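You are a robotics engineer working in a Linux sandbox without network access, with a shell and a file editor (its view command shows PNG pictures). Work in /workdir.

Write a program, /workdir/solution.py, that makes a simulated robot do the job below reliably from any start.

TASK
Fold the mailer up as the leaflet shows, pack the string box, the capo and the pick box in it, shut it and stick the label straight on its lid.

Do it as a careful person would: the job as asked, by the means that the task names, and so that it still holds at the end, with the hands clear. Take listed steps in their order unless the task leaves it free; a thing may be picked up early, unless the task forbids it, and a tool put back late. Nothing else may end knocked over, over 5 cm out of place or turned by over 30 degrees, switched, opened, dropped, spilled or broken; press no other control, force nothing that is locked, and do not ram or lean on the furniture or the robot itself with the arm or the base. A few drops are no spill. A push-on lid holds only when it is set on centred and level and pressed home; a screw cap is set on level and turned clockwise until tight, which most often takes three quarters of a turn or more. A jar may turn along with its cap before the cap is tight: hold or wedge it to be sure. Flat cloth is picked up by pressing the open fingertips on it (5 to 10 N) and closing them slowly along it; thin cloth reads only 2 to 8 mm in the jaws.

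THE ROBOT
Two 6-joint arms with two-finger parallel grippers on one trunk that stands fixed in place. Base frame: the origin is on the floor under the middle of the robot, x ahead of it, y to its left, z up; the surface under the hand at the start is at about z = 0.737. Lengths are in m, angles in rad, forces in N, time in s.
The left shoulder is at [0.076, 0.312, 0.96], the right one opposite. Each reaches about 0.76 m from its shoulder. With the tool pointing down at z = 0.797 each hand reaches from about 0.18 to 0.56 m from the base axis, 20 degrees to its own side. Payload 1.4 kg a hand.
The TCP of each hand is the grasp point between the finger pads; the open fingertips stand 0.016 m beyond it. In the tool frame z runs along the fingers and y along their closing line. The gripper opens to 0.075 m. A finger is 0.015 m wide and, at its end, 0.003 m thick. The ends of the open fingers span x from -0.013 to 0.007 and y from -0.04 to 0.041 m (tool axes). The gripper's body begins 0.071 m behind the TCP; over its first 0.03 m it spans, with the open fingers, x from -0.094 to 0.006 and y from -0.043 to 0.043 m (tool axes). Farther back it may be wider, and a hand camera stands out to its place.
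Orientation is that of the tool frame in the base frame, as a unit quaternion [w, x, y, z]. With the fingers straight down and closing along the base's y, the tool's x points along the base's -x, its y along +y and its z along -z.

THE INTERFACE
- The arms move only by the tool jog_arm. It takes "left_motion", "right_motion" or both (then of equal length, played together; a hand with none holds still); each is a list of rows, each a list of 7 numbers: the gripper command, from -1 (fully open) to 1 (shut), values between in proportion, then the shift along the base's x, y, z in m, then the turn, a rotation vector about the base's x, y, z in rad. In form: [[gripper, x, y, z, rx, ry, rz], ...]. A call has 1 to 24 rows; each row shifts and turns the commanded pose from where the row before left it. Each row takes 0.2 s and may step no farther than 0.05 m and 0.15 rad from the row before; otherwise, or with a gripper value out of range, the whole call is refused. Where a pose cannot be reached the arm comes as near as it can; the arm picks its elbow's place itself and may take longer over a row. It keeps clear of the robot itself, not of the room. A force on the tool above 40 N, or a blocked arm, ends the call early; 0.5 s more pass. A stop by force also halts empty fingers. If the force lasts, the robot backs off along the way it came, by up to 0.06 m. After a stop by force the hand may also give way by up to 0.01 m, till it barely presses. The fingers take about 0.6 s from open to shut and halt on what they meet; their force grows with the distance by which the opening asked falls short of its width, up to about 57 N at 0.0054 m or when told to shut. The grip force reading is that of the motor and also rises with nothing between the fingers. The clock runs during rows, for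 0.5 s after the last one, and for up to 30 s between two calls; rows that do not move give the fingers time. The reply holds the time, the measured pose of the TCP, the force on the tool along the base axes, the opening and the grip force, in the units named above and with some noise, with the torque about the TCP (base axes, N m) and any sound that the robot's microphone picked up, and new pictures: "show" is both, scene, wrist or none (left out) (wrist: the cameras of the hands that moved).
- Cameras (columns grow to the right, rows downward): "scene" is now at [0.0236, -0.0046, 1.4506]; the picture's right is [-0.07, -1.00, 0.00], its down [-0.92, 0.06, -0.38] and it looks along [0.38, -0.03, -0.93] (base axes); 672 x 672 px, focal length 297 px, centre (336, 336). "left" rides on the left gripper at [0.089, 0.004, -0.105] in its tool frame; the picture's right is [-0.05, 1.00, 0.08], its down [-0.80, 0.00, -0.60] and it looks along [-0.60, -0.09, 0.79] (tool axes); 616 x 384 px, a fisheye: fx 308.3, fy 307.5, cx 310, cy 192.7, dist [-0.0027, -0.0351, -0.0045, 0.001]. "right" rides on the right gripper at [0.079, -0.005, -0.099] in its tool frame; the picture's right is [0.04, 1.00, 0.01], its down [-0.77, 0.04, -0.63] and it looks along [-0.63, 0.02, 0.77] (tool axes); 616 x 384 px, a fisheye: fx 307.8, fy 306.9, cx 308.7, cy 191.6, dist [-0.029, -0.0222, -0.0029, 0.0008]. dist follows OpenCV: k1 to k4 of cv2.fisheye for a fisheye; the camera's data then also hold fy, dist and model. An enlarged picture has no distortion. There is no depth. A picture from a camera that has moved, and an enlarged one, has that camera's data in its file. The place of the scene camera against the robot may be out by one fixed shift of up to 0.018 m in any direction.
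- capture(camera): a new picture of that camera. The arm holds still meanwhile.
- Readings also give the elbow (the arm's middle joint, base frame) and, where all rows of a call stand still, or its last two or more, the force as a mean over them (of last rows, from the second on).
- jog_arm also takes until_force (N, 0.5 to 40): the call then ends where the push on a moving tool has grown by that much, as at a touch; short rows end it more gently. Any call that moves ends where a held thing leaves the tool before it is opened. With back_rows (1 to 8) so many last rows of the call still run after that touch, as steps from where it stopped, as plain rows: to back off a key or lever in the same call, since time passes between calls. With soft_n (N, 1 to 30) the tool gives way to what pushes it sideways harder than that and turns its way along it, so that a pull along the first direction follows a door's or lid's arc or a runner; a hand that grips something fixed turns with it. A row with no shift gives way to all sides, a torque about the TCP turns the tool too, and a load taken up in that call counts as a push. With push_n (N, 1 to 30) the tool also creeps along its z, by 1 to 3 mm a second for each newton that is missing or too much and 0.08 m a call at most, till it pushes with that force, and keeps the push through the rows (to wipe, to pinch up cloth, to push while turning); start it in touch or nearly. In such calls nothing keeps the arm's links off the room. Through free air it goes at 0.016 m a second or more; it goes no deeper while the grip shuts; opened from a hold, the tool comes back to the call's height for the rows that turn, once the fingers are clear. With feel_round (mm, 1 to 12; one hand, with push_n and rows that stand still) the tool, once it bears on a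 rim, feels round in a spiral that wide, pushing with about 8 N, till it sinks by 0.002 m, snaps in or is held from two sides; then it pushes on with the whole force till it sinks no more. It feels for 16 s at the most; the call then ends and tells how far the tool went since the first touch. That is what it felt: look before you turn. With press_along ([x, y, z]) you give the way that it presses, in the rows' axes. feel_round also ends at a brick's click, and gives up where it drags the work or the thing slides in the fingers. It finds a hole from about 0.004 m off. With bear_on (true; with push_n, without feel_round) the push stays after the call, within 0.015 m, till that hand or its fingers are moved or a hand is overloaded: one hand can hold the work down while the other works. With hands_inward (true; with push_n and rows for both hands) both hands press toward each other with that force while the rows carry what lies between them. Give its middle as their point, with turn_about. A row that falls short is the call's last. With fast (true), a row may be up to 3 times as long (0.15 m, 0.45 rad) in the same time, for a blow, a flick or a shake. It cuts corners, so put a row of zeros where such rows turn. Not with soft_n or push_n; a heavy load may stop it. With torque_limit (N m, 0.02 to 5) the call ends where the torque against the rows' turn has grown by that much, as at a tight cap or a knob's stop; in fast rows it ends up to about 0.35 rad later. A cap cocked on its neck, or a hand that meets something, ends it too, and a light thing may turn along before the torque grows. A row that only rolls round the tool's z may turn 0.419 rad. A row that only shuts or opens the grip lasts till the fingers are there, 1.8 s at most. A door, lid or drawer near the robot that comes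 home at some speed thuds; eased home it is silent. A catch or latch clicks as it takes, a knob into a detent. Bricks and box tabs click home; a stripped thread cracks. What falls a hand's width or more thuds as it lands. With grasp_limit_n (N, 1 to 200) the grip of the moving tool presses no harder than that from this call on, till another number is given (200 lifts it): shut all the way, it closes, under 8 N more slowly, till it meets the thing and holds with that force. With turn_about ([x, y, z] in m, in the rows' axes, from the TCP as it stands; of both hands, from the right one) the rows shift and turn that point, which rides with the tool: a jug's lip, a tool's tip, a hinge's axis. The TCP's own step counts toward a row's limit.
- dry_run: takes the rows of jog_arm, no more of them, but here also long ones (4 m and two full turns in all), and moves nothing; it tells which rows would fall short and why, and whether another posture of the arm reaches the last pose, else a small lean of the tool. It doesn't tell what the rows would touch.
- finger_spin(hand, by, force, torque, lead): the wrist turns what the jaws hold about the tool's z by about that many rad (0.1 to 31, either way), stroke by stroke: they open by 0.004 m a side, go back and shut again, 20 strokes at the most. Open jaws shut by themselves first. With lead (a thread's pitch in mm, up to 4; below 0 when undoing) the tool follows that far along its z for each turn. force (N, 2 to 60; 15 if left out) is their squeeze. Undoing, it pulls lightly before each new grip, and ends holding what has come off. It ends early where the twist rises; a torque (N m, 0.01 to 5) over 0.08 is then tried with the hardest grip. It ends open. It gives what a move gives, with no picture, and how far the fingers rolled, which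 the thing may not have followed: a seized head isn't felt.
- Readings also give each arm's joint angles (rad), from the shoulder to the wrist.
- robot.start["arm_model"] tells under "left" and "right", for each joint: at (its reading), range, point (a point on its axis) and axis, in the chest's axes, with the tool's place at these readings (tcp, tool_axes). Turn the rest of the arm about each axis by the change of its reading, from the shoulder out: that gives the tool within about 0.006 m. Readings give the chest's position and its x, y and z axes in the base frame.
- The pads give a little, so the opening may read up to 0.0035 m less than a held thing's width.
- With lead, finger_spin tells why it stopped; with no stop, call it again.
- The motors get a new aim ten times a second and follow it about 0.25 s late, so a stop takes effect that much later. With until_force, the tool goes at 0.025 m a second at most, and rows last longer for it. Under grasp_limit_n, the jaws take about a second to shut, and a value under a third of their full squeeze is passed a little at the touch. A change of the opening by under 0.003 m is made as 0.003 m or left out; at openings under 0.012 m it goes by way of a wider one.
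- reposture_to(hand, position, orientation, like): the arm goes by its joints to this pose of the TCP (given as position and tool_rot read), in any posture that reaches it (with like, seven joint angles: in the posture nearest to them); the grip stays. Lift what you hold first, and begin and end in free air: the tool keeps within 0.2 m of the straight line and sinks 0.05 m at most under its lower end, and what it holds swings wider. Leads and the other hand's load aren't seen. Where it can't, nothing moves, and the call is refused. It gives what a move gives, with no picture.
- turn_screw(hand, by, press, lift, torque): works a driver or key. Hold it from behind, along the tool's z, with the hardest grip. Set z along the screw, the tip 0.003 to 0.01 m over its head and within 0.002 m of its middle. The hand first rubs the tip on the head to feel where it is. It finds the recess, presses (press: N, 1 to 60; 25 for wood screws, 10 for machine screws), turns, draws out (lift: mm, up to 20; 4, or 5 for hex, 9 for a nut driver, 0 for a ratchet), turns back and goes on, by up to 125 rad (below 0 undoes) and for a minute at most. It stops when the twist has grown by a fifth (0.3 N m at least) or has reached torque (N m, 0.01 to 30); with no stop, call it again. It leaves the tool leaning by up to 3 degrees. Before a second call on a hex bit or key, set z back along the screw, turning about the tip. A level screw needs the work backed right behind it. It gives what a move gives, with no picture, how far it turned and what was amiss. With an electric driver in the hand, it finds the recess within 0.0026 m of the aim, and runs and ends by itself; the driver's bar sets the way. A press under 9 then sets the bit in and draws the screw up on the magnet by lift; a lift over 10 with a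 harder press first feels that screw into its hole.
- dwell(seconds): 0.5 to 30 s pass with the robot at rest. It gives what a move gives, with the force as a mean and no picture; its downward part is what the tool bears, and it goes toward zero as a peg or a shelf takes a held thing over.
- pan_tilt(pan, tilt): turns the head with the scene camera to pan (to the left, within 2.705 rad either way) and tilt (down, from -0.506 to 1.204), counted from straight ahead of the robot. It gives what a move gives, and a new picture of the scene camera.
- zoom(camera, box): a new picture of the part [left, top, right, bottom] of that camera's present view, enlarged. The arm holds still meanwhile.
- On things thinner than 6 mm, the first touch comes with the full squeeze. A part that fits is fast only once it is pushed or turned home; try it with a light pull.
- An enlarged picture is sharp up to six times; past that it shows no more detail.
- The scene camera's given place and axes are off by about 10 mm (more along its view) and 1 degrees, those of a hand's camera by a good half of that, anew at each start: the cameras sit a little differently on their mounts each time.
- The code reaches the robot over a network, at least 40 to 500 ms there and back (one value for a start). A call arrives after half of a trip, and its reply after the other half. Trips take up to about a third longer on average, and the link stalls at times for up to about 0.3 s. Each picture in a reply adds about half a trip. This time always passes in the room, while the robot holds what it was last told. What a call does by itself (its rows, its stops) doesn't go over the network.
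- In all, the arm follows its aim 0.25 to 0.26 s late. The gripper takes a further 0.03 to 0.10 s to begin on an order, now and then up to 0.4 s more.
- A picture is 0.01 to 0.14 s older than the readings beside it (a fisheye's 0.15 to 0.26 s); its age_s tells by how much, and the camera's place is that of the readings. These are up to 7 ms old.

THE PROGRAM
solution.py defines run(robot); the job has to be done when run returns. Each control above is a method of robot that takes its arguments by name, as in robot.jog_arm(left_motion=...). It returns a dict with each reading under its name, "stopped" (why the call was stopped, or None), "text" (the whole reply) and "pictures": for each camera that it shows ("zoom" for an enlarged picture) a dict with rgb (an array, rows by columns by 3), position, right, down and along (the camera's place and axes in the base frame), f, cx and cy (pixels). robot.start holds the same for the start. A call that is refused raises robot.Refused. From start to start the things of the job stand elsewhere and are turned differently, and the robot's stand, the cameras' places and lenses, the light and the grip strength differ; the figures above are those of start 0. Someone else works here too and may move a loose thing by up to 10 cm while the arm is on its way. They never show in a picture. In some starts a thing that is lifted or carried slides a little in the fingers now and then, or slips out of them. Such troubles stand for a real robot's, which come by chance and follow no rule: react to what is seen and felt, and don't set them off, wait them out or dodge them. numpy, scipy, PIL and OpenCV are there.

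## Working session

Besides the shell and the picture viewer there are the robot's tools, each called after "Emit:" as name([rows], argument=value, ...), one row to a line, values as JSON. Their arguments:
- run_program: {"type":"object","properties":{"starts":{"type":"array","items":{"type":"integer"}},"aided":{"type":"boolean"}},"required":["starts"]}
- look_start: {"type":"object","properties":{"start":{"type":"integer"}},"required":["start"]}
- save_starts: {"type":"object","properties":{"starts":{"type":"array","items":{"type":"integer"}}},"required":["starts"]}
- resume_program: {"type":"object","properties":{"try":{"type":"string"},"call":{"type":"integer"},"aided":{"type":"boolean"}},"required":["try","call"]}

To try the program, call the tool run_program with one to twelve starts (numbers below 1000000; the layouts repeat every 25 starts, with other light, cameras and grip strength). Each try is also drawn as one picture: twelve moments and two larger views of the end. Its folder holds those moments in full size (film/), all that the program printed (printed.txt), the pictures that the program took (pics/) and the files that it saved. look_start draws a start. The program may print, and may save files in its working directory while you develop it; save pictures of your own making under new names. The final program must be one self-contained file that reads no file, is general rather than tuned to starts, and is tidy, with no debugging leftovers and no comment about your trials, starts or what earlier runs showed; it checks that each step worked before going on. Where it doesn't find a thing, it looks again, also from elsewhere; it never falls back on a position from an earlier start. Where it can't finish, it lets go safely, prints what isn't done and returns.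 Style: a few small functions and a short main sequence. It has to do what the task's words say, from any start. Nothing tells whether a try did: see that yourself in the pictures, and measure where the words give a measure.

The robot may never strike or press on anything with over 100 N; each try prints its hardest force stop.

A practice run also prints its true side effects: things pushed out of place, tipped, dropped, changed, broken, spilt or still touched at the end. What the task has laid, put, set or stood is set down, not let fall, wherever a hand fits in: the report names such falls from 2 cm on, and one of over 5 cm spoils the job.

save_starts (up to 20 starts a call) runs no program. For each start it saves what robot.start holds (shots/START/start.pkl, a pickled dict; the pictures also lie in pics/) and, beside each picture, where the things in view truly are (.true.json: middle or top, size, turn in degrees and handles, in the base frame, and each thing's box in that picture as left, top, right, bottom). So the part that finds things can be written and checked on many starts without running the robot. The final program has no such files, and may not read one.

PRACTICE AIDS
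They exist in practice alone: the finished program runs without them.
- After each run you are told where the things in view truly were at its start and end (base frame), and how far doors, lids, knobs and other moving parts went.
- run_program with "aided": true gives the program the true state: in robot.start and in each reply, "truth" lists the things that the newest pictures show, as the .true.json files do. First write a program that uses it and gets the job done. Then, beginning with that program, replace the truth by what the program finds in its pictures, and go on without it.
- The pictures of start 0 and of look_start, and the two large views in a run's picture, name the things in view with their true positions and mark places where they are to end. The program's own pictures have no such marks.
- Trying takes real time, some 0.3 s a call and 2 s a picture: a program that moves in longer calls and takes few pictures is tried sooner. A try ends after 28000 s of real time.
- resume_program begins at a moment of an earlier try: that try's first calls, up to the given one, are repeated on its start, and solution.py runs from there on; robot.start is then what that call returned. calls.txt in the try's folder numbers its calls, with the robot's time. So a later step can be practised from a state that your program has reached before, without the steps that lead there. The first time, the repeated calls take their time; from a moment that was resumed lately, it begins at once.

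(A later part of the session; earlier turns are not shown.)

```bash
cd /workdir; cat src/e_rig.py src/a_geo.py
```

```text
# ---------------------------------------------------------------- moving

OPEN = 0.075
TRUNK_CORNER = A([0.185, -0.5, 0.868])


class Pose(NamedTuple):
    """A waypoint: the point between the fingertips, the tool's axes, the opening and the force to press with."""
    p: np.ndarray
    R: np.ndarray
    gap: float = 0.0
    force: np.ndarray = np.zeros(3)

    def toward(self, other, share):
        return Pose(self.p + (other.p - self.p) * share, rot(rotvec(other.R @ self.R.T) * share) @ self.R,
                    other.gap, self.force + (other.force - self.force) * share)

    def moved(self, by=0.0, **changes):
        return self._replace(p=self.p + by, **changes)

    def eased(self, by=0.0, **changes):
        """The pose without its force."""
        return self.moved(by, force=np.zeros(3), **changes)

    def back(self, distance, **changes):
        """The pose drawn back along the fingers."""
        return self.eased(-distance * self.R[:, 2], **changes)

    def carried(self, R, t):
        return Pose(R @ self.p + t, R @ self.R, self.gap, R @ self.force)


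class Way(list):
    """Waypoints in named stretches."""

    def __init__(self, **stretches):
        super().__init__(pose for stretch in stretches.values() for pose in stretch)
        vars(self).update(stretches)

    def carried(self, R, t):
        return Way(**{name: [pose.carried(R, t) for pose in stretch] for name, stretch in vars(self).items()})


class Block(NamedTuple):
    middle: np.ndarray
    axes: np.ndarray
    half: np.ndarray

    def distance(self, points):
        beyond = np.abs((points - self.middle) @ self.axes) - self.half
        return np.linalg.norm(np.maximum(beyond, 0), axis=-1) + np.minimum(beyond.max(-1), 0)


class Rig:
    """The robot, moved by true fingertip poses."""

    sounds, adrift = "", False

    def __init__(self, robot):
        self.robot, self.now = robot, dict(robot.start)
        self.arms = {h: Arm(self.now, h) for h in HANDS}
        self.world = World(self.arms)
        self.sent = {h: read_pose(self.now, h) for h in HANDS}      # the command, as the readings would give it
        self.goal = {h: Pose(*self.sent[h], OPEN) for h in HANDS}   # where the fingertips are meant to be
        self.obstacles = {"robot": Block(TRUNK_CORNER * UP, np.eye(3), np.abs([*TRUNK_CORNER[:2], 0.035]))}
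        self.table = Block(np.zeros(3), np.eye(3), A([2, 2, 2]))    # the space over the table, until its edge is seen
        self.trim = {h: np.zeros(3) for h in HANDS}                 # what is added to make up for friction
        self.exits = {}                                             # the ways by which hands let go of what they hold
        self.doubts = []                                            # places where a thing was not seen past the arms

    def call(self, control, **arguments):
        self.now.update(getattr(self.robot, control)(**arguments))
        self.sounds += "".join(re.findall(r"heard:.*", self.now["text"]))
        return self.now

    def heard(self, sound):
        return sound in self.sounds

    def gap(self, hand):
        return self.now[hand + "_finger_gap"]

    def joints(self, hand):
        return A(self.now[hand + "_joint angles"])[JOINTS]

    def pose(self, hand):
        self.world.reset(self.world.PLAY[hand], 0, 0)
        return self.world.true_pose(hand, self.joints(hand), *read_pose(self.now, hand))

    def miss(self, hand):
        return self.goal[hand].p - self.pose(hand)[0]

    def command_for(self, hand, pose):
        """The command that brings the fingertips to a true pose and makes them press as wanted."""
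        arm, q = self.arms[hand], self.world.joints_for(hand, pose.p, pose.R, pose.force)
        q -= arm.sag(q)
        beyond = q - np.clip(q, arm.range[:, 0] + 0.01, arm.range[:, 1] - 0.01)
        if (np.abs(beyond) > [0.04, 0.04, 0.5, 0.06, 0.06, 0.15]).any():
            raise Trouble(f"the {hand} hand cannot reach {np.round(pose.p, 3).tolist()}")
        return arm.forward(q - beyond + [0, beyond[2] / 2, 0, beyond[2] / 2, 0, 0])[:2]

    def interpolate(self, ways, step, turn, last):
        """Cut the hands' ways into steps that they take together."""
        steps = {h: [] for h in ways}
        for k in range(max(map(len, ways.values()))):
            to = {h: way[min(k, len(way) - 1)] for h, way in ways.items()}
            n = max(max((np.linalg.norm(to[h].p - last[h].p) + 0.002 * np.linalg.norm(to[h].force - last[h].force)) / step,
                        np.linalg.norm(rotvec(to[h].R @ last[h].R.T)) / turn, k == 0 or to[h].gap != last[h].gap) for h in ways)
            for h in ways:
                steps[h] += [last[h].toward(to[h], s) for s in np.linspace(0, 1, int(np.ceil(n - 1e-3)) + 1)[1:]]
            last = to
        return steps

    def rows(self, hand, poses):
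        """The rows that take a hand's command through these poses."""
        rows = []
        for pose, (p1, R1) in [(pose, self.command_for(hand, pose.moved(self.trim[hand]))) for pose in poses]:
            p0, R0 = self.sent[hand]
            shift, spin = p1 - R1 @ TIP - (p0 - R0 @ TIP), rotvec(R1 @ R0.T)
            shift, spin = shift / max(1, np.linalg.norm(shift) / 0.0499), spin / max(1, np.linalg.norm(spin) / 0.1499)
            self.sent[hand], self.goal[hand] = (p0 - R0 @ TIP + shift + rot(spin) @ R0 @ TIP, rot(spin) @ R0), pose
            rows.append([float(n) for n in (1 - 2 * pose.gap / OPEN, *shift, *spin)])
        return rows

    def move(self, ways, step=0.035, turn=0.13, wait=0, **options):
        """Take the hands along their waypoints. A stop takes both hands' commands back to where they are."""
        steps = {h: way + way[-1:] * wait for h, way in self.interpolate(ways, step, turn, self.goal).items()}
        while any(steps.values()):
            self.call("jog_arm", **{h + "_motion": self.rows(h, way[:24]) for h, way in steps.items()}, **options)
            done, stopped = 24, self.now["stopped"]
            if stopped or "out of reach" in self.now["text"]:
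                meant, self.adrift = dict(self.goal), True
                for h in HANDS:
                    if stopped or h + " hand out of reach" in self.now["text"]:
                        self.sent[h], self.goal[h] = read_pose(self.now, h), Pose(*self.pose(h), meant[h].gap)
                        self.trim[h] = np.zeros(3)
                slip = re.search(r"row (\d+).*left the tool", stopped or "")
                if not slip:
                    raise Trouble("an arm was stopped on its way")
                done = int(slip[1])
                self.move({h: [steps[h][done - 1] if h in steps else meant[h]] for h in HANDS}, step=0.015)
            steps = {h: way[done:] for h, way in steps.items()}

    def push(self, hand, way, **options):
        """Move a hand that pushes the card, while the hand that holds the card down pushes back."""
        hold = self.goal[OTHER[hand]]
        self.move({hand: way, OTHER[hand]: [hold.moved(force=hold.force * UP - 0.8 * pose.force * LEVEL) for pose in way]}, **options)

    def settle(self, *hands, within=0.0015, most=0.008):
        """Make up for the joints' friction; a hand that presses down keeps its height."""
        for _ in range(4):
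            miss = {h: self.miss(h) * (LEVEL if self.goal[h].force.any() else 1) for h in hands}
            miss = {h: m for h, m in miss.items() if np.linalg.norm(m) > within}
            if not miss:
                return
            for h in miss:
                self.trim[h] = np.clip(self.trim[h] + miss[h], -most, most)
            self.move({h: [self.goal[h]] for h in miss})

    def track(self, hand, way, stride=0.014, most=0.03):
        """Push card along waypoints, making up for what the hand stays behind, while the other hand holds against it."""
        other, path = OTHER[hand], self.interpolate({hand: way}, stride / 8, 0.035, self.goal)[hand]
        places, (p0, R0) = A([pose.p for pose in path]), self.pose(other)
        reached, stalls, drift = 0, 0, np.zeros(3)
        while reached < len(path) - 2 and stalls < 4:
            aim = min(reached + 8, len(path) - 1)
            self.push(hand, [path[aim].moved(drift)], step=stride / 1.5)
            p1, R1 = self.pose(other)
            drift = (p1 - p0 + np.cross(rotvec(R1 @ R0.T) * UP, places[aim] - p0) * (self.gap(other) > 0.001)) * LEVEL
            trim = self.trim[hand] + 0.8 * self.miss(hand)
            self.trim[hand] = trim / max(1, np.linalg.norm(trim) / most)
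            misses = np.linalg.norm(places[reached:aim + 1] + drift - self.pose(hand)[0], axis=1)
            gain = (misses - 1e-4 * np.arange(len(misses))).argmin()
            reached, stalls = reached + gain, 0 if gain else stalls + 1
            self.watch(hand, drift)
        self.world.x[self.world.BOX][:3] += (self.pose(other)[0] - p0) * LEVEL

    def watch(self, hand, drift):
        pass

    def room(self, points):
        return np.min([block.distance(points) for block in self.obstacles.values()], 0)

    def rate(self, hand, options, card, tips=0.0):
        """Costs and ball centres of a hand's options (dislike, waypoints). Fingertips that are to touch nothing need that much room."""
        arm, first, radii = self.arms[hand], 0 if tips else 2, np.maximum(RADII, tips * (np.arange(len(RADII)) < 2))
        p, R, gap, force = (A([[pose[k] for pose in way] for _, way in options]) for k in range(4))
        q, sent = arm.inverse(p, R), self.world.joints_for(hand, p, R, force)
        slack, centres = np.minimum(arm.slack(q), arm.slack(sent)).min(1), arm.balls(q, gap)
        lowest = (R[:, :, 2] @ HAND_CORNERS.T + gap[..., None] * (R[:, :, 2] @ CORNER_SPREAD.T)).min(2) + p[..., 2]
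        support = np.where(force[..., 2] < -1, -self.table.distance(p), 1)
        room = np.min([2 * (lowest - self.at(0, 0, 4)[2]), (self.room(centres) - radii).min(2), support], (0, 2))
        cost, fit = np.full(len(options), np.inf), (slack > 0.01) & (room > -0.003)
        near = cKDTree(card).query(centres[fit, :, first:], distance_upper_bound=0.065 + tips)[0] - radii[first:]
        cost[fit] = (short(near, 0.001, 0.0015) + short(near, LEEWAY[first:], 0.007) + short(near, 0.035, 0.025) * (tips > 0)).max(2).sum(1)
        cost += A([o[0] for o in options]) + short(room, 0.02, 0.006) + short(slack, 0.2, 0.07)
        return cost, np.stack([centres, arm.balls(sent, gap)], 2)

    def weigh(self, plans, tips=0.0, least=np.inf):
        """The least cost of the hands' plans (options, card to keep clear of) together, and the ways that have it."""
        plans, rated, ways = {**plans, **{h: ([(0, [self.goal[h]])], None) for h in HANDS if h not in plans}}, [], None
        for hand, (options, card) in plans.items():
            cost, balls = self.rate(hand, options, [-UP] if card is None else card, tips)
            rated.append((hand, np.zeros(1) if card is None else cost, balls))
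            if rated[-1][1].min() >= least:
                return np.inf, None
        (one, cost1, balls1), (two, cost2, balls2) = sorted(rated, key=lambda r: len(r[1]))
        for i in np.argsort(cost1)[:30]:
            for rivals in np.array_split(np.argsort(cost2), 1 + len(cost2) // 100):
                rivals = rivals[cost1[i] + cost2[rivals] < least]
                if not len(rivals):
                    break
                apart = distance_apart(balls1[i], balls2[rivals])
                cost = np.where(apart > -0.003, cost1[i] + cost2[rivals] + short(apart, 0.04, 0.006), np.inf)
                if cost.min() < least:
                    least, ways = cost.min(), {one: plans[one][0][i][1], two: plans[two][0][rivals[cost.argmin()]][1]}
        return (least, ways) if ways else (np.inf, None)

    def best(self, plans, tips=0.0):
        ways = self.weigh(plans, tips)[1]
        if not ways:
            raise Trouble("the arms have no room for a move")
        return {h: ways[h] for h in plans}

    def travel(self, targets, tips=0.004):
        """Take the hands to these poses through free air, with that much room for the fingertips and what they hold."""
        def ways(hand):
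            arm, a, b = self.arms[hand], self.goal[hand], targets[hand]
            q0, q1 = arm.inverse(a.p, a.R), arm.inverse(b.p, b.R)
            line = np.clip(q0 + np.outer(np.interp(range(1, 27), (4, 23), (0, 1)), q1 - q0), *(arm.range + [0.06, -0.06]).T)
            for lift, aside, fold_in in product((0, 0.07, 0.15, 0.25, 0.4, 0.6), (0, 0.15, 0.35), (0, 0.5, 1)):
                detour = A([-aside, -lift * (1 + fold_in), lift * fold_in * 1.2, 0, 0, 0])
                q = np.clip(line + np.outer(np.interp(range(1, 27), (0, 6, 21, 27), (0, 1, 1, 0)), detour),
                            np.minimum(line, arm.range[:, 0] + 0.15), np.maximum(line, arm.range[:, 1] - 0.15))
                yield 4 * np.abs(detour).sum(), [*map(Pose, *arm.forward(q)[:2], [a.gap] * 12 + [b.gap] * 14), b]
        moving = [h for h in targets if not np.allclose(targets[h].p, self.goal[h].p)]
        if moving:
            self.trim.update({h: np.zeros(3) for h in moving})
            best = self.best({h: (list(ways(h)), self.world.card()) for h in moving}, tips)
            self.move({h: way[2::3] for h, way in best.items()}, step=0.045, turn=0.145)

    def parked(self, hand, swing=0.9):
        """A pose out of the head's sight of the table, turned as near to this far outward as there is room."""
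        options = [(3 * abs(angle - swing), [Pose(self.arms[hand].points[0] * LEVEL + turn @ [0.235, 0, 0.95], turn @ DOWN, OPEN)])
                   for angle in np.arange(-0.7, 1.3, 0.1) for turn in [rot(-UP * SIDE[hand] * angle)]]
        return options[self.rate(hand, options, [-UP])[0].argmin()][1][0]

    def park(self, swing=0.9):
        """Take the hands out of the way. A stop leaves their commands off the readings, so these are then set anew."""
        self.travel({h: self.parked(h, swing) for h in HANDS})
        for hand in HANDS * self.adrift:
            (p, R), self.sent[hand] = self.sent[hand], read_pose(self.now, hand)
            with suppress(self.robot.Refused):
                self.call("reposture_to", hand=hand, position=(p - R @ TIP).tolist(), like=self.now[hand + "_joint angles"],
                          orientation=np.roll(Rotation.from_matrix(R).as_quat(), 1).tolist())
                self.sent[hand] = p, R
        self.adrift = False

    def view(self, name):
        self.call("dwell", seconds=0.5)
        return self.world.aim(View(self.call("capture", camera=name)["pictures"][name], name, self.now, self.arms))

    def close_view(self, centre, half):
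        """An enlarged picture of the scene around a point."""
        head = self.head
        head.p, head.R = head.told
        uv, size = head.project(centre), head.f[0] * half / ((centre - head.p) @ head.R[:, 2])
        corner = np.clip(uv - size, 0, A(head.rgb.shape[1::-1]) - 1 - 2 * size).astype(int)
        box = left, top, right, bottom = [int(n) for n in (*corner, *(corner + int(2 * size)))]
        view = View(self.call("zoom", camera="scene", box=box)["pictures"]["zoom"], "scene", self.now, self.arms)
        view.backdrop = cv2.resize(head.backdrop[top:bottom, left:right], view.rgb.shape[1::-1])
        return self.world.aim(view)

    def turn_head(self, pan, tilt):
        self.head = View(self.call("pan_tilt", pan=pan, tilt=tilt)["pictures"]["scene"], "scene", self.now, self.arms)
        return self.head

    # Places and ways in the mailer's frame (mm, degrees).

    def at(self, u, v, w=0):
        R, t = self.world.box()
        return t + R @ A([u, v, w]) / 1000

    def way(self, u, v, w=0):
        return self.world.box()[0] @ unit([u, v, w])

    def local(self, p):
        R, t = self.world.box()
        return (p - t) @ R * 1000

import re
from contextlib import suppress
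from functools import cached_property, partial
from itertools import product
from typing import NamedTuple

import cv2
import numpy as np
from scipy.ndimage import grey_erosion, map_coordinates
from scipy.spatial import cKDTree
from scipy.spatial.transform import Rotation

A = np.array
rad = np.radians
HANDS = LEFT, RIGHT = "left", "right"
SIDE = {LEFT: -1, RIGHT: 1}
OTHER = {LEFT: RIGHT, RIGHT: LEFT}
UP, LEVEL = A([0.0, 0.0, 1.0]), A([1.0, 1.0, 0.0])


class Trouble(Exception):
    """A step cannot be done or did not work."""


class Doubt(Trouble):
    """A thing may have been moved; nothing has been tried yet."""


# ---------------------------------------------------------------- geometry

def unit(v):
    v = A(v, float)
    return v / np.linalg.norm(v, axis=-1, keepdims=True)


def short(value, wanted, scale):
    """A cost for falling short of what is wanted."""
    return (np.maximum(wanted - value, 0) / scale) ** 2


def rot(v):
    """Matrix of a rotation vector, or matrices of many."""
    v = A(v, float)
    return cv2.Rodrigues(v)[0] if v.ndim == 1 else Rotation.from_rotvec(v.reshape(-1, 3)).as_matrix().reshape(*v.shape, 3)


def rotvec(R):
    return cv2.Rodrigues(R)[0].ravel()


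def motion(a, b):
    """The rigid motion (R, t) from one place (x, y, yaw) on the table to another."""
    R = rot(UP * (b - a))
    return R, (b - R @ a) * LEVEL


def frame(z, x=None, y=None):
    """Tool axes with the fingers along z and x (or else y) as near as may be to the way given."""
    z = unit(z)
    x = np.cross(y, z) if x is None else A(x, float)
    x = unit(x - z * (x @ z))
    return np.stack([x, np.cross(z, x), z], 1)


DOWN = frame([0, 0, -1], x=[-1, 0, 0])


def leaning(toward, tilt, roll):
    """Tool axes for a hand whose body leans by tilt toward a level direction, its camera rolled away from the robot."""
    return rot(np.cross(UP, unit(toward)) * rad(tilt)) @ rot(UP * rad(roll)) @ DOWN


LEANS = [(tilt, leaning([np.cos(toward), np.sin(toward), 0], tilt, roll)) for tilt in (0, 15, 30, 43, 55)
         for toward in rad(np.arange(0, 360 if tilt else 1, 30)) for roll in range(-120, 121, 30)]
```

```bash
cd /workdir; cat dev/off.py; cat /tmp/ml/8.txt | cut -c1-170 | head -70
```

```text
"""offline: load src + dbg, restore a mark, load a picture as a View"""
import sys,glob,json,pickle,zlib,base64,os
sys.path.insert(0,'/workdir'); sys.path.insert(0,'/workdir/dev')
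from PIL import Image
from m import rundir
from mock import Mock
exec(compile(''.join(open(f).read()+'\n' for f in sorted(glob.glob('/workdir/src/*.py')))+open('/workdir/dev/dbg.py').read(),'all','exec'))
def load(run,name):
    global STATE
    d=rundir(run) if run!='mock' else '/tmp/mock'
    STATE=[base64.b64encode(zlib.compress(open(f'{d}/mark_{name}.pkl','rb').read()))]; r=restore(Mock(int(d.split('start')[-1])%25 if run!='mock' else 13)); r.offline=1; return r
def picture(rig,run,pic):
    f=glob.glob(f'{rundir(run)}/pics/{pic}*.png')[0]; d=json.load(open(f[:-3]+'json')); d['rgb']=A(Image.open(f).convert('RGB'))
    n=f[:-4].split('_')[-1]; return View(d,'scene' if n=='zoom' else n,rig.now,rig.arms)
def mockrig(n):
    rig=RIG[0]=Rig(Mock(n)); rig.stage=''; mock_bearings(rig); return rig
def records(run):
    out=[]
    with open(rundir(run)+'/data.pkl','rb') as f:
        while True:
            try: out.append(dict(pickle.load(f),run=run))
            except EOFError: return out
def stage(rig,r):
    rig.now.update(r['now']); rig.world.x,rig.world.P=r['x'].copy(),r['P'].copy(); rig.n=r['n']; v=rig.world.aim(picture(rig,r['run'],picname(r['run'],r['n'])))
    if v.name=='scene' and not os.environ.get('NOBD'):
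        h=head_of(rig,r['run']); v.backdrop=sample(h.backdrop,(np.stack(np.meshgrid(*map(np.arange,v.rgb.shape[1::-1])),-1)-v.centre)/v.f*h.f+h.centre)
    return v
HEADS={}
def head_of(rig,run):
    if run in HEADS: return HEADS[run]
    d=rundir(run); m=sorted(int(f.split('_')[-1][:-4]) for f in glob.glob(d+'/mark_*'))[1]; keep=RIG[0],dict(TRUTH); r=load(run,m); RIG[0]=keep[0]; TRUTH.update(keep[1])
    if not r.head.backdrop.any():
        calls=[l.split() for l in open(d+'/calls.txt')][:m]; h=picture(r,run,picname(run,[int(c[0]) for c in calls if c[3]=='pan_tilt'][-1])); w=picture(r,run,picname(run,m))
        uv=(np.stack(np.meshgrid(*map(np.arange,h.rgb.shape[1::-1])),-1)-h.centre)/h.f*w.f+w.centre; ins=w.sees(uv,0)
        h.rgb=np.where(ins[...,None],cv2.remap(w.rgb,uv.astype(np.float32),None,cv2.INTER_LINEAR),h.rgb); r.view=lambda n:h; note_backdrop(r)
    HEADS[run]=r.head; return r.head
def picname(run,n):
    d=rundir(run); calls=[int(l.split()[0]) for l in open(d+'/calls.txt') if l.split()[3] in('zoom','capture','pan_tilt')]
    pics=sorted((os.path.basename(f)[:-4] for f in glob.glob(d+'/pics/*.png') if '/000_' not in f),key=lambda s:int(s.split('_')[0]))
    return pics[calls.index(n)-len(calls)]
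def sheet(ims,cols,w):
    ims=[cv2.resize(i,(w,i.shape[0]*w//i.shape[1]),interpolation=cv2.INTER_AREA) for i in ims]; h=max(i.shape[0] for i in ims)
    M=np.zeros((h*-(-len(ims)//cols),w*cols,3),np.uint8)
    for k,i in enumerate(ims): M[k//cols*h:k//cols*h+i.shape[0],k%cols*w:k%cols*w+w]=i if i.ndim==3 else i[...,None]
    Image.fromarray(M).save('/tmp/a.png')
2   bearings (0.353 -0.006 -115) err [0 0 0] 
2   table [210.  -15.  742.6] leaflet [705.   65.  742.6]
2 - squaring the mailer up 0 t=3
2   MOVE to (0.375 -0.050 -88) crowd [2.8 1.4 0.1 0.  0. ]
2   best 4 l[-131   10   21] t0@-180 c@-125 | r[123 -20  21] t0@-180 c@-5
11   MOVE to (0.375 -0.020 -77) crowd [0.  1.4 3.5 6.1 2.5]
11   best 4 l[-122    5   21] t0@-180 c@-152 | r[129  -6  21] t0@-180 c@-32
20   MOVE to (0.390 -0.020 -74) crowd [2.5 2.4 2.4 2.1 1.8]
20   best 4 l[-125    0   21] t0@-180 c@-43 | r[125  -4  21] t0@-180 c@-43
29 - raising the back wall 0 t=54
29   plan 0 1s l[-134   82   25] t6@-180 c@-90 | r[20 48 21] t30@-46 c@-46
52 - raising the back wall 1 t=95
52   plan 2 1s l[-160  194   47] t54@-174 c@-86 | r[20 10 21] t43@-76 c@14
66 - raising the front wall 0 t=123
66   here inf -> goal (0.49 -0.00 -82) dislike 0
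66   MOVE to (0.490 0.000 -82) crowd [1.8 2.3 3.1 3.4 2.9]
66   best 4 l[-126  -17   21] t0@-180 c@134 | r[124  -8  21] t0@-180 c@14
77   plan 0 8s l[-134  -82   25] t6@180 c@-90 | r[ 20 -48  21] t15@-8 c@-98
100 - raising the front wall 1 t=187
100   plan 3 1s l[ -19 -105   60] t40@-141 c@165 | r[40 25 21] t30@-38 c@-101
129 - raising the back wall 0 t=219
129   here 29 -> goal (0.39 -0.02 -74) dislike 2
129   MOVE to (0.390 -0.020 -74) crowd [2.9 3.4 3.1 2.3 1.8]
129   best 4 l[-126   17   21] t0@-180 c@-38 | r[124   8  21] t0@-180 c@-38
138   plan 0 12s l[-106  217  119] t40@-165 c@-52 | r[186 -25  21] t43@-46 c@-8
172 - squaring the mailer up 0 t=277
172   MOVE to (0.490 0.000 -82) crowd [1.8 2.3 3.1 3.4 2.9]
172   best 12 l[-187  -19   21] t15@134 c@-77 | r[124  -8  21] t43@-46 c@-84
182 - folding the left front ear in 0 t=296
182   plan 12 6s l[-144 -110   57] t40@-100 c@-16 | r[58 -4 21] t43@-38 c@-105
195 - folding the left back ear in 0 t=320
195   plan 19 28s l[-164   81   62] t32@-160 c@-77 | r[58 -4 21] t43@-38 c@-105
195    why l 0 cost 12.4 d0.0 slack 764@10/3 table 6@14/26 card 3@12/12 | [-90  19  13] t56@-140 c@-54
195    why r 0 cost 6.9 d0.0 slack 1057@0/4 table 5@1/3 card 4@1/3 | [58 -4  0] t43@-38 c@-105
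208 - folding the right front ear in 0 t=347
208   plan 7 2s r[ 127 -123   51] t48@-100 c@-149 | l[-40  -4  21] t30@-98 c@-98
221 - folding the right back ear in 0 t=374
221   plan 50 64s r[150  92  61] t32@-40 c@-120 | l[-58  -4  21] t30@-98 c@-64
221    why r 0 cost 35.0 d0.0 slack 198@2/2 table 1@8/26 feeder 7@5/20 card 2@11/6 | [91 19 13] t56@-40 c@-94
221    why l 0 cost 13.5 d0.0 slack 1043@0/5 table 8@1/2 card 3@1/19 | [-58  -4   0] t30@-98 c@-64
234 - folding the left side wall 0 t=400
234   plan 43 12s l[-195   -8   25] t10@-127 c@-89 | r[58 -4 21] t30@-98 c@-132
234    why l 0 cost 27.9 d0.0 slack 740@15/2 table 8@2/2 tray 4@15/0 card 8@6/22 | [-147   -8   50] t36@-116 c@-79
234    why r 0 cost 15.3 d0.0 slack 1063@0/5 table 8@1/3 card 2@1/18 | [58 -4  0] t30@-98 c@-132
257 - folding the left side wall 1 t=448
257   plan 24 7s l[-131  -32   69] t28@-99 c@-87 | r[58 -4 21] t30@-98 c@-132
257    why l 0 cost 3.8 d0.0 slack 735@7/2 table 16@2/2 card 13@14/22 | [-85 -16  47] t33@-120 c@-81
257    why r 0 cost 15.3 d0.0 slack 1063@0/5 table 8@1/3 card 2@1/18 | [58 -4  0] t30@-98 c@-132
281 - folding the right side wall 0 t=483
281   here inf -> goal (0.41 0.04 -90) dislike 1
281   MOVE to (0.410 0.040 -90) crowd [1.5 0.  0.  0.  0. ]
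281   best 2 l[-95 -36  73] t26@-90 c@-90
290   plan 25 12s r[195  -8  25] t10@-53 c@-91 | l[-95 -36  73] t26@-90 c@-90
290    why r 0 cost 24.6 d0.0 slack 579@15/2 table 8@2/3 card 6@7/23 | [147  -8  50] t36@-64 c@-101
290    why l 0 cost 0.0 d0.0 slack 852@0/1 table 29@4/3 card 20@2/38 | [-95 -10  19] t26@-90 c@-90
313 - folding the right side wall 1 t=548
313   plan 13 1s r[131 -32  69] t28@-81 c@-93 | l[-95 -36  73] t26@-90 c@-90
338 - packing 0 t=583
338   plan 2 0s l[52 -4 92] t26@-104 c@-87
338   pick string box l off 0 gap 67 [-249  -83   11] t25@-175 c@-175
352 - packing 1 t=606
352   plan 0 0s l[-2  4 90] t35@-90 c@-90
352   pick capo l off 0 gap 63 [-262    1   12] t35@-171 c@-171
366 - packing 2 t=628
366   plan 2 0s l[-54 -12  92] t26@-75 c@-93
366   pick pick box l off 0 gap 63 [-274   81   11] t25@-168 c@-168
380 - folding the lid's right wing 0 t=650
380   here inf -> goal (0.37 -0.00 -82) dislike 1
380   MOVE to (0.370 0.000 -82) crowd [0. 0. 0. 0. 0.]
380   best 4 l[-28 -61  89] t0@-90 c@180
```

```bash
cd /workdir; cat src/f_find.py
```

```text
# ---------------------------------------------------------------- finding things

TABLE = 0.74        # the table's height, to within 0.015 m
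LABEL_HEIGHT = 0.0744
# The things to pack: size, and weights of log red, green and blue whose least sum marks the colour.
ITEMS = {"string box": ((0.086, 0.043, 0.020), [(1, -1, 0), (0.6, 0, -0.6)]),
         "pick box": ((0.055, 0.038, 0.020), [(-1, 1, 0), (0, 1, -1)]),
         "capo": ((0.070, 0.040, 0.022), [(-1, 0, 1), (0, -1, 1)])}
NAME_FIELD = A([0.885, 0.455])      # the share of their length and width that the white field on top takes up


def rectangle(length, width, n=8):
    """Points along a rectangle's sides and their outward normals."""
    s = (np.arange(n) + 0.5) / n - 0.5
    rows = A([(length * (a / 2 + b * t), width * (b / 2 + a * t), 0, a, b, 0) for a, b in ((1, 0), (0, 1), (-1, 0), (0, -1)) for t in s])
    return rows[:, :3], rows[:, 3:]


def search_outline(view, image, outline, near, within, yaws, step=0.005):
    """Score, place and yaw where a level outline, within (x, y) of a point, best matches steps down in an image."""
    grid = np.stack(np.meshgrid(np.arange(-0.1, 1.2, step), np.arange(-0.9, 1.1, step), near[2:], indexing="ij"), -1)[:, :, 0]
    uv = view.project(grid)
    slope = np.stack(np.gradient(cv2.GaussianBlur(sample(image, uv), (0, 0), 1.2)), -1) * view.sees(uv)[..., None]
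    slope = (slope / (np.linalg.norm(slope, axis=-1, keepdims=True) + 0.03)).astype(np.float32)
    allowed = (np.abs(grid - near)[..., :2] < within).all(-1)
    n, found = int(np.linalg.norm(outline[0], axis=1).max() / step) + 1, []
    for yaw in yaws:
        points, normals = (a @ rot(UP * yaw).T[:, :2] for a in outline)
        kernel = np.zeros((2 * n + 1, 2 * n + 1, 2), np.float32)
        np.add.at(kernel, tuple((np.round(points / step).astype(int) + n).T), -normals / len(points))
        score = sum(cv2.filter2D(slope[..., k], -1, kernel[..., k]) for k in (0, 1)) * allowed
        found.append((score.max(), grid.reshape(-1, 3)[score.argmax()], yaw))
    return max(found, key=lambda f: f[0])


def find_rectangles(view, image, size, centre, far):
    """The level rectangles of about this size, around centre and at its height, that are bright in an image; the plainest first."""
    step = max(far / 400, size[1] / 100)
    grid = centre + np.stack(np.meshgrid(*[np.arange(-far, far, step)] * 2, 0), -1)[:, :, 0]
    uv, found = view.project(grid), []
    plan = np.where(view.sees(uv), sample(image, uv), image.min())
    for level in np.arange(np.percentile(image, 20), plan.max(), 0.03):
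        for outline in cv2.findContours((plan > level).astype(np.uint8), cv2.RETR_LIST, cv2.CHAIN_APPROX_SIMPLE)[0]:
            if not 0.7 < -cv2.contourArea(outline, True) * step ** 2 / np.prod(size) < 1.5:
                continue
            corner = outline.min((0, 1)) - 1
            solid = cv2.fillPoly(np.zeros(np.ptp(outline, (0, 1))[::-1] + 3, np.uint8), [outline - corner], 1)
            solid = np.argwhere(cv2.morphologyEx(solid, cv2.MORPH_OPEN, disc(size[1] / 4 / step)).T) + corner
            (x, y), (a, b), yaw = cv2.minAreaRect(solid if len(solid) else corner[None])
            sides = A([max(a, b), min(a, b), 0]) * step
            if np.abs(sides[:2] / size - 1).max() < 0.17 and len(solid) > 0.9 * (a + 0.5) * (b + 0.5):
                found.append(Block(grid[0, 0] + [x * step, y * step, 0], rot(UP * rad((yaw + 90 * (a >= b)) % 180 - 90)), sides / 2))
    groups = {tuple(k for k, b in enumerate(found) if np.linalg.norm(b.middle - a.middle) < size[1] / 2) for a in found}
    return [found[group[len(group) // 2]] for group in sorted(groups, key=len, reverse=True) if len(group) > 2]


def find_label(view, centre, far):
    return next(iter(find_rectangles(view, whiteness(view.rgb), (0.09, 0.06), centre + UP * LABEL_HEIGHT, far)), None)


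def tint(name, view):
    return (np.log(view.rgb + 8.0) @ A(ITEMS[name][1]).T).min(2)


def find_item(name, view, centre, far):
    """Find a box by the white field on its top and the colour of its rim."""
    (*size, height), colour, found = ITEMS[name][0], tint(name, view), [(0, None)]
    fields = find_rectangles(view, whiteness(view.rgb), size * NAME_FIELD, centre + UP * (height + 0.004), far)
    for (middle, axes, half), side in product(fields, (1, -1)):
        half = A([*half[:2] / NAME_FIELD, height / 2])
        middle = middle + axes @ (half * [0, 0.3 * side, -1])
        rim, out = (a @ axes.T for a in rectangle(*2 * half[:2] - 0.004))
        rim += middle - np.outer(np.sign(((view.p - middle - rim) * out).sum(1)), UP * half[2])
        tints = sample(colour, view.project(rim))
        if np.percentile(tints, 75) > 0.2:
            found.append((tints.mean(), Block(middle, axes, half)))
    return max(found, key=lambda f: f[0])[1]


def locate(rig, name, near):
    """Find a thing with the head's camera: first near a place, then all over the table, with the arms here and there."""
    find, table = find_label if name == "label" else partial(find_item, name), rig.at(0, 0) * UP
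    spots = sorted(([0.52, y, 0] for y in (0.65, 0.35, 0.05, -0.25, -0.55)), key=lambda spot: abs(spot[1] - near[1]))
    for swing, count in ((0.9, 2), (-0.4, 5), (0.9, 5), (0.3, 5)):
        rig.park(swing)
        for centre in A([near * LEVEL] + spots[:count]) + table:
            found = find(rig.close_view(centre, 0.25), centre, 0.27)
            if found:
                return found
    raise Trouble(f"the {name} is not to be seen")


def find_border(view, image, length, near, within, yaws):
    """The space beyond the line across the table, near a point, at which an image steps up."""
    line = np.outer(np.linspace(-0.5, 0.5, 41), [0, length, 0])
    _, middle, yaw = search_outline(view, image, (line, 0 * line + [-1, 0, 0]), near, within, yaws)
    return Block(middle + rot(UP * yaw) @ [0.5, 0, 0], rot(UP * yaw), A([0.5, length, 0.3]))


def note_label(rig, label):
    rig.obstacles["label"] = label
    rig.obstacles["feeder"] = Block(label.middle + label.axes @ [0.038, 0, -0.037], label.axes, A([0.06, 0.061, 0.037]))
    free = max(0.24, (label.middle - TRUNK_CORNER) @ label.axes[:, 1])
    rig.obstacles["room"] = Block(label.middle - label.axes @ [0, free + 0.5, 0], label.axes, A([1, 0.5, 0.23]))


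def survey(rig):
    """Find what stands on the table, and its front edge."""
    things, middle = rig.obstacles, rig.at(0, 0)
    note_label(rig, locate(rig, "label", middle + [0.09, -0.31, 0]))
    near = middle + [0.05, 0.33, 0]
    for name in ITEMS:
        things[name] = locate(rig, name, near)
        near = things[name].middle * LEVEL + middle * UP
    view, row = rig.close_view(near, 0.25), things["pick box"].middle - things["string box"].middle
    trays = [tray for tray in find_rectangles(view, brownness(view.rgb), (0.28, 0.17), near + UP * 0.005, 0.25) if tray.distance(near) < 0.02]
    tray = trays[0] if trays else Block(near, frame(UP, x=row), A([0.15, 0.095, 0]))
    things["tray"] = tray._replace(half=tray.half + UP * 0.005)
    view, ahead = rig.close_view(middle + [0.1, 0, 0], 0.5), things["label"].axes[:, 0]
    yaws = np.arcsin(ahead[1]) + rad(np.arange(-6, 7, 1.5))
    rig.table = find_border(view, -brownness(view.rgb), 0.8, middle - [0.17, 0, 0], (0.11, 0.01), yaws)
    things["leaflet"] = find_border(view, whiteness(view.rgb), 0.36, rig.table.middle, (0.04, 0.08), yaws)


def note_backdrop(rig):
    """Note where the head sees a room that is browner than the table around the blank."""
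    head = rig.head = rig.view("scene")
    blank = cv2.resize(rig.world.sketch(head)[..., 0], head.rgb.shape[1::-1])
    near, around = (cv2.dilate(blank, disc(width)) > 0 for width in (11, 31))
    browner = cv2.GaussianBlur(head.cues[0], (0, 0), 1) - np.median(head.cues[0][around & ~near])
    head.backdrop = cv2.morphologyEx(np.maximum(browner, 0) * ~near, cv2.MORPH_CLOSE, disc(21))


def find_blank(rig):
    """Lay the cut pattern on the blank in the head's pictures."""
    world, cut = rig.world, ~EDGE_CREASE & ~EDGE_SLIT & (EDGE_PANEL > 0)
    outline = EDGE_POINT[cut], np.cross(EDGE_WAY[cut], UP)
    rig.park(0.3)
    for swing in (0.9, 0.9, 0.3):
        view = rig.turn_head(0, 1.15)
        _, middle, yaw = search_outline(view, brownness(view.rgb), outline, A([0.47, 0, TABLE]), (0.28, 0.45), rad(np.arange(-270, 90, 3)))
        world.reset(world.BOX, [*middle, 0, 0, yaw], [0.03, 0.03, 0.012, 0, 0, 0.06])
        rig.obstacles.setdefault("room", Block(A([0, min(middle[1], 0) - 0.97, TABLE]), np.eye(3), A([1, 0.5, 0.3])))
        rig.park(swing)
        if world.see(rig.close_view(rig.at(0, 60), 0.29), WIDE):
            return
    raise Trouble("the flat mailer is not to be seen")


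def calibrate(rig, hand):
    """Show the blank to a hand's camera from many sides, to learn where that hand truly is."""
    world, arm, poses = rig.world, rig.arms[hand], []
    for (u, v), (tilt, R) in product(((-50, 0), (50, 0), (0, 60), (0, 130)), LEANS):
        sight = R @ [-0.089, 0, 0.121]
        if tilt < 50 and sight[2] < -0.09:
            poses.append(Pose(rig.at(u, v) + sight * 0.09 / sight[2], R, OPEN))
    cost, balls = rig.rate(hand, [(0, [pose]) for pose in poses], world.card())
    poses = [pose for pose, c, room in zip(poses, cost, rig.room(balls) - RADII) if c < 0.5 and room.min() > 0.05]
    joints = A([arm.inverse(pose.p, pose.R) for pose in poses]) * [1.5, 1, 1, 1, 1.5, 0.7]
    visited, views = [np.linalg.norm(joints - joints.mean(0), axis=1).argmin()], []
    while len(views) < 8 and len(visited) < 14:
        with suppress(Trouble):
            rig.travel({hand: poses[visited[-1]], OTHER[hand]: rig.parked(OTHER[hand])})
            view = rig.view(hand)
            if world.see(view, WIDE, world.search_turn(view)):
                views.append(view)
        apart = np.linalg.norm(joints[:, None] - joints[visited], axis=2)
        visited.append((apart.min(1) - 0.25 * apart[:, -1]).argmax())
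    return len(views) > 5 and world.see_fingertips(views)


def get_bearings(rig):
    """Find everything and learn the errors of the arms and cameras, over again if the blank does not stay where it was."""
    for _ in range(3):
        rig.world = World(rig.arms)
        find_blank(rig)
        survey(rig)
        if all(calibrate(rig, hand) for hand in HANDS):
            rig.park()
            if rig.world.see(rig.close_view(rig.at(0, 60), 0.29)):
                rig.world.reset(slice(None), rig.world.x, 0)
                rig.world.fix(tuck=0, wingL=0, wingR=0)
                note_backdrop(rig)
                return survey(rig)
    raise Trouble("the cameras do not agree on where the blank lies")


def look(rig, *searches):
    """Find the mailer again with the head's camera. Each search holds, for some creases, the angles to choose from."""
    world, start = rig.world, rig.world.x.copy()
    for far, swing in ((120, 1.2), (280, 1.2), (280, 0.6), (0, 0)):
        if world.find(rig.close_view(rig.at(0, 50, 30), 0.275), *searches):
            return
        world.x = start.copy()
        if far:
            rig.park(swing)
            view = rig.close_view(rig.at(0, 50, 30), 0.25 + far / 1000)
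            walls = [{name: range(0, 101, 3)} for name in ("front", "back", "lid") if name not in world.locked and far > 200]
            world.find(view, *walls, *searches, slides=list(world.likely_slides(view, far)))
    raise Trouble("the mailer is not to be made out")
```

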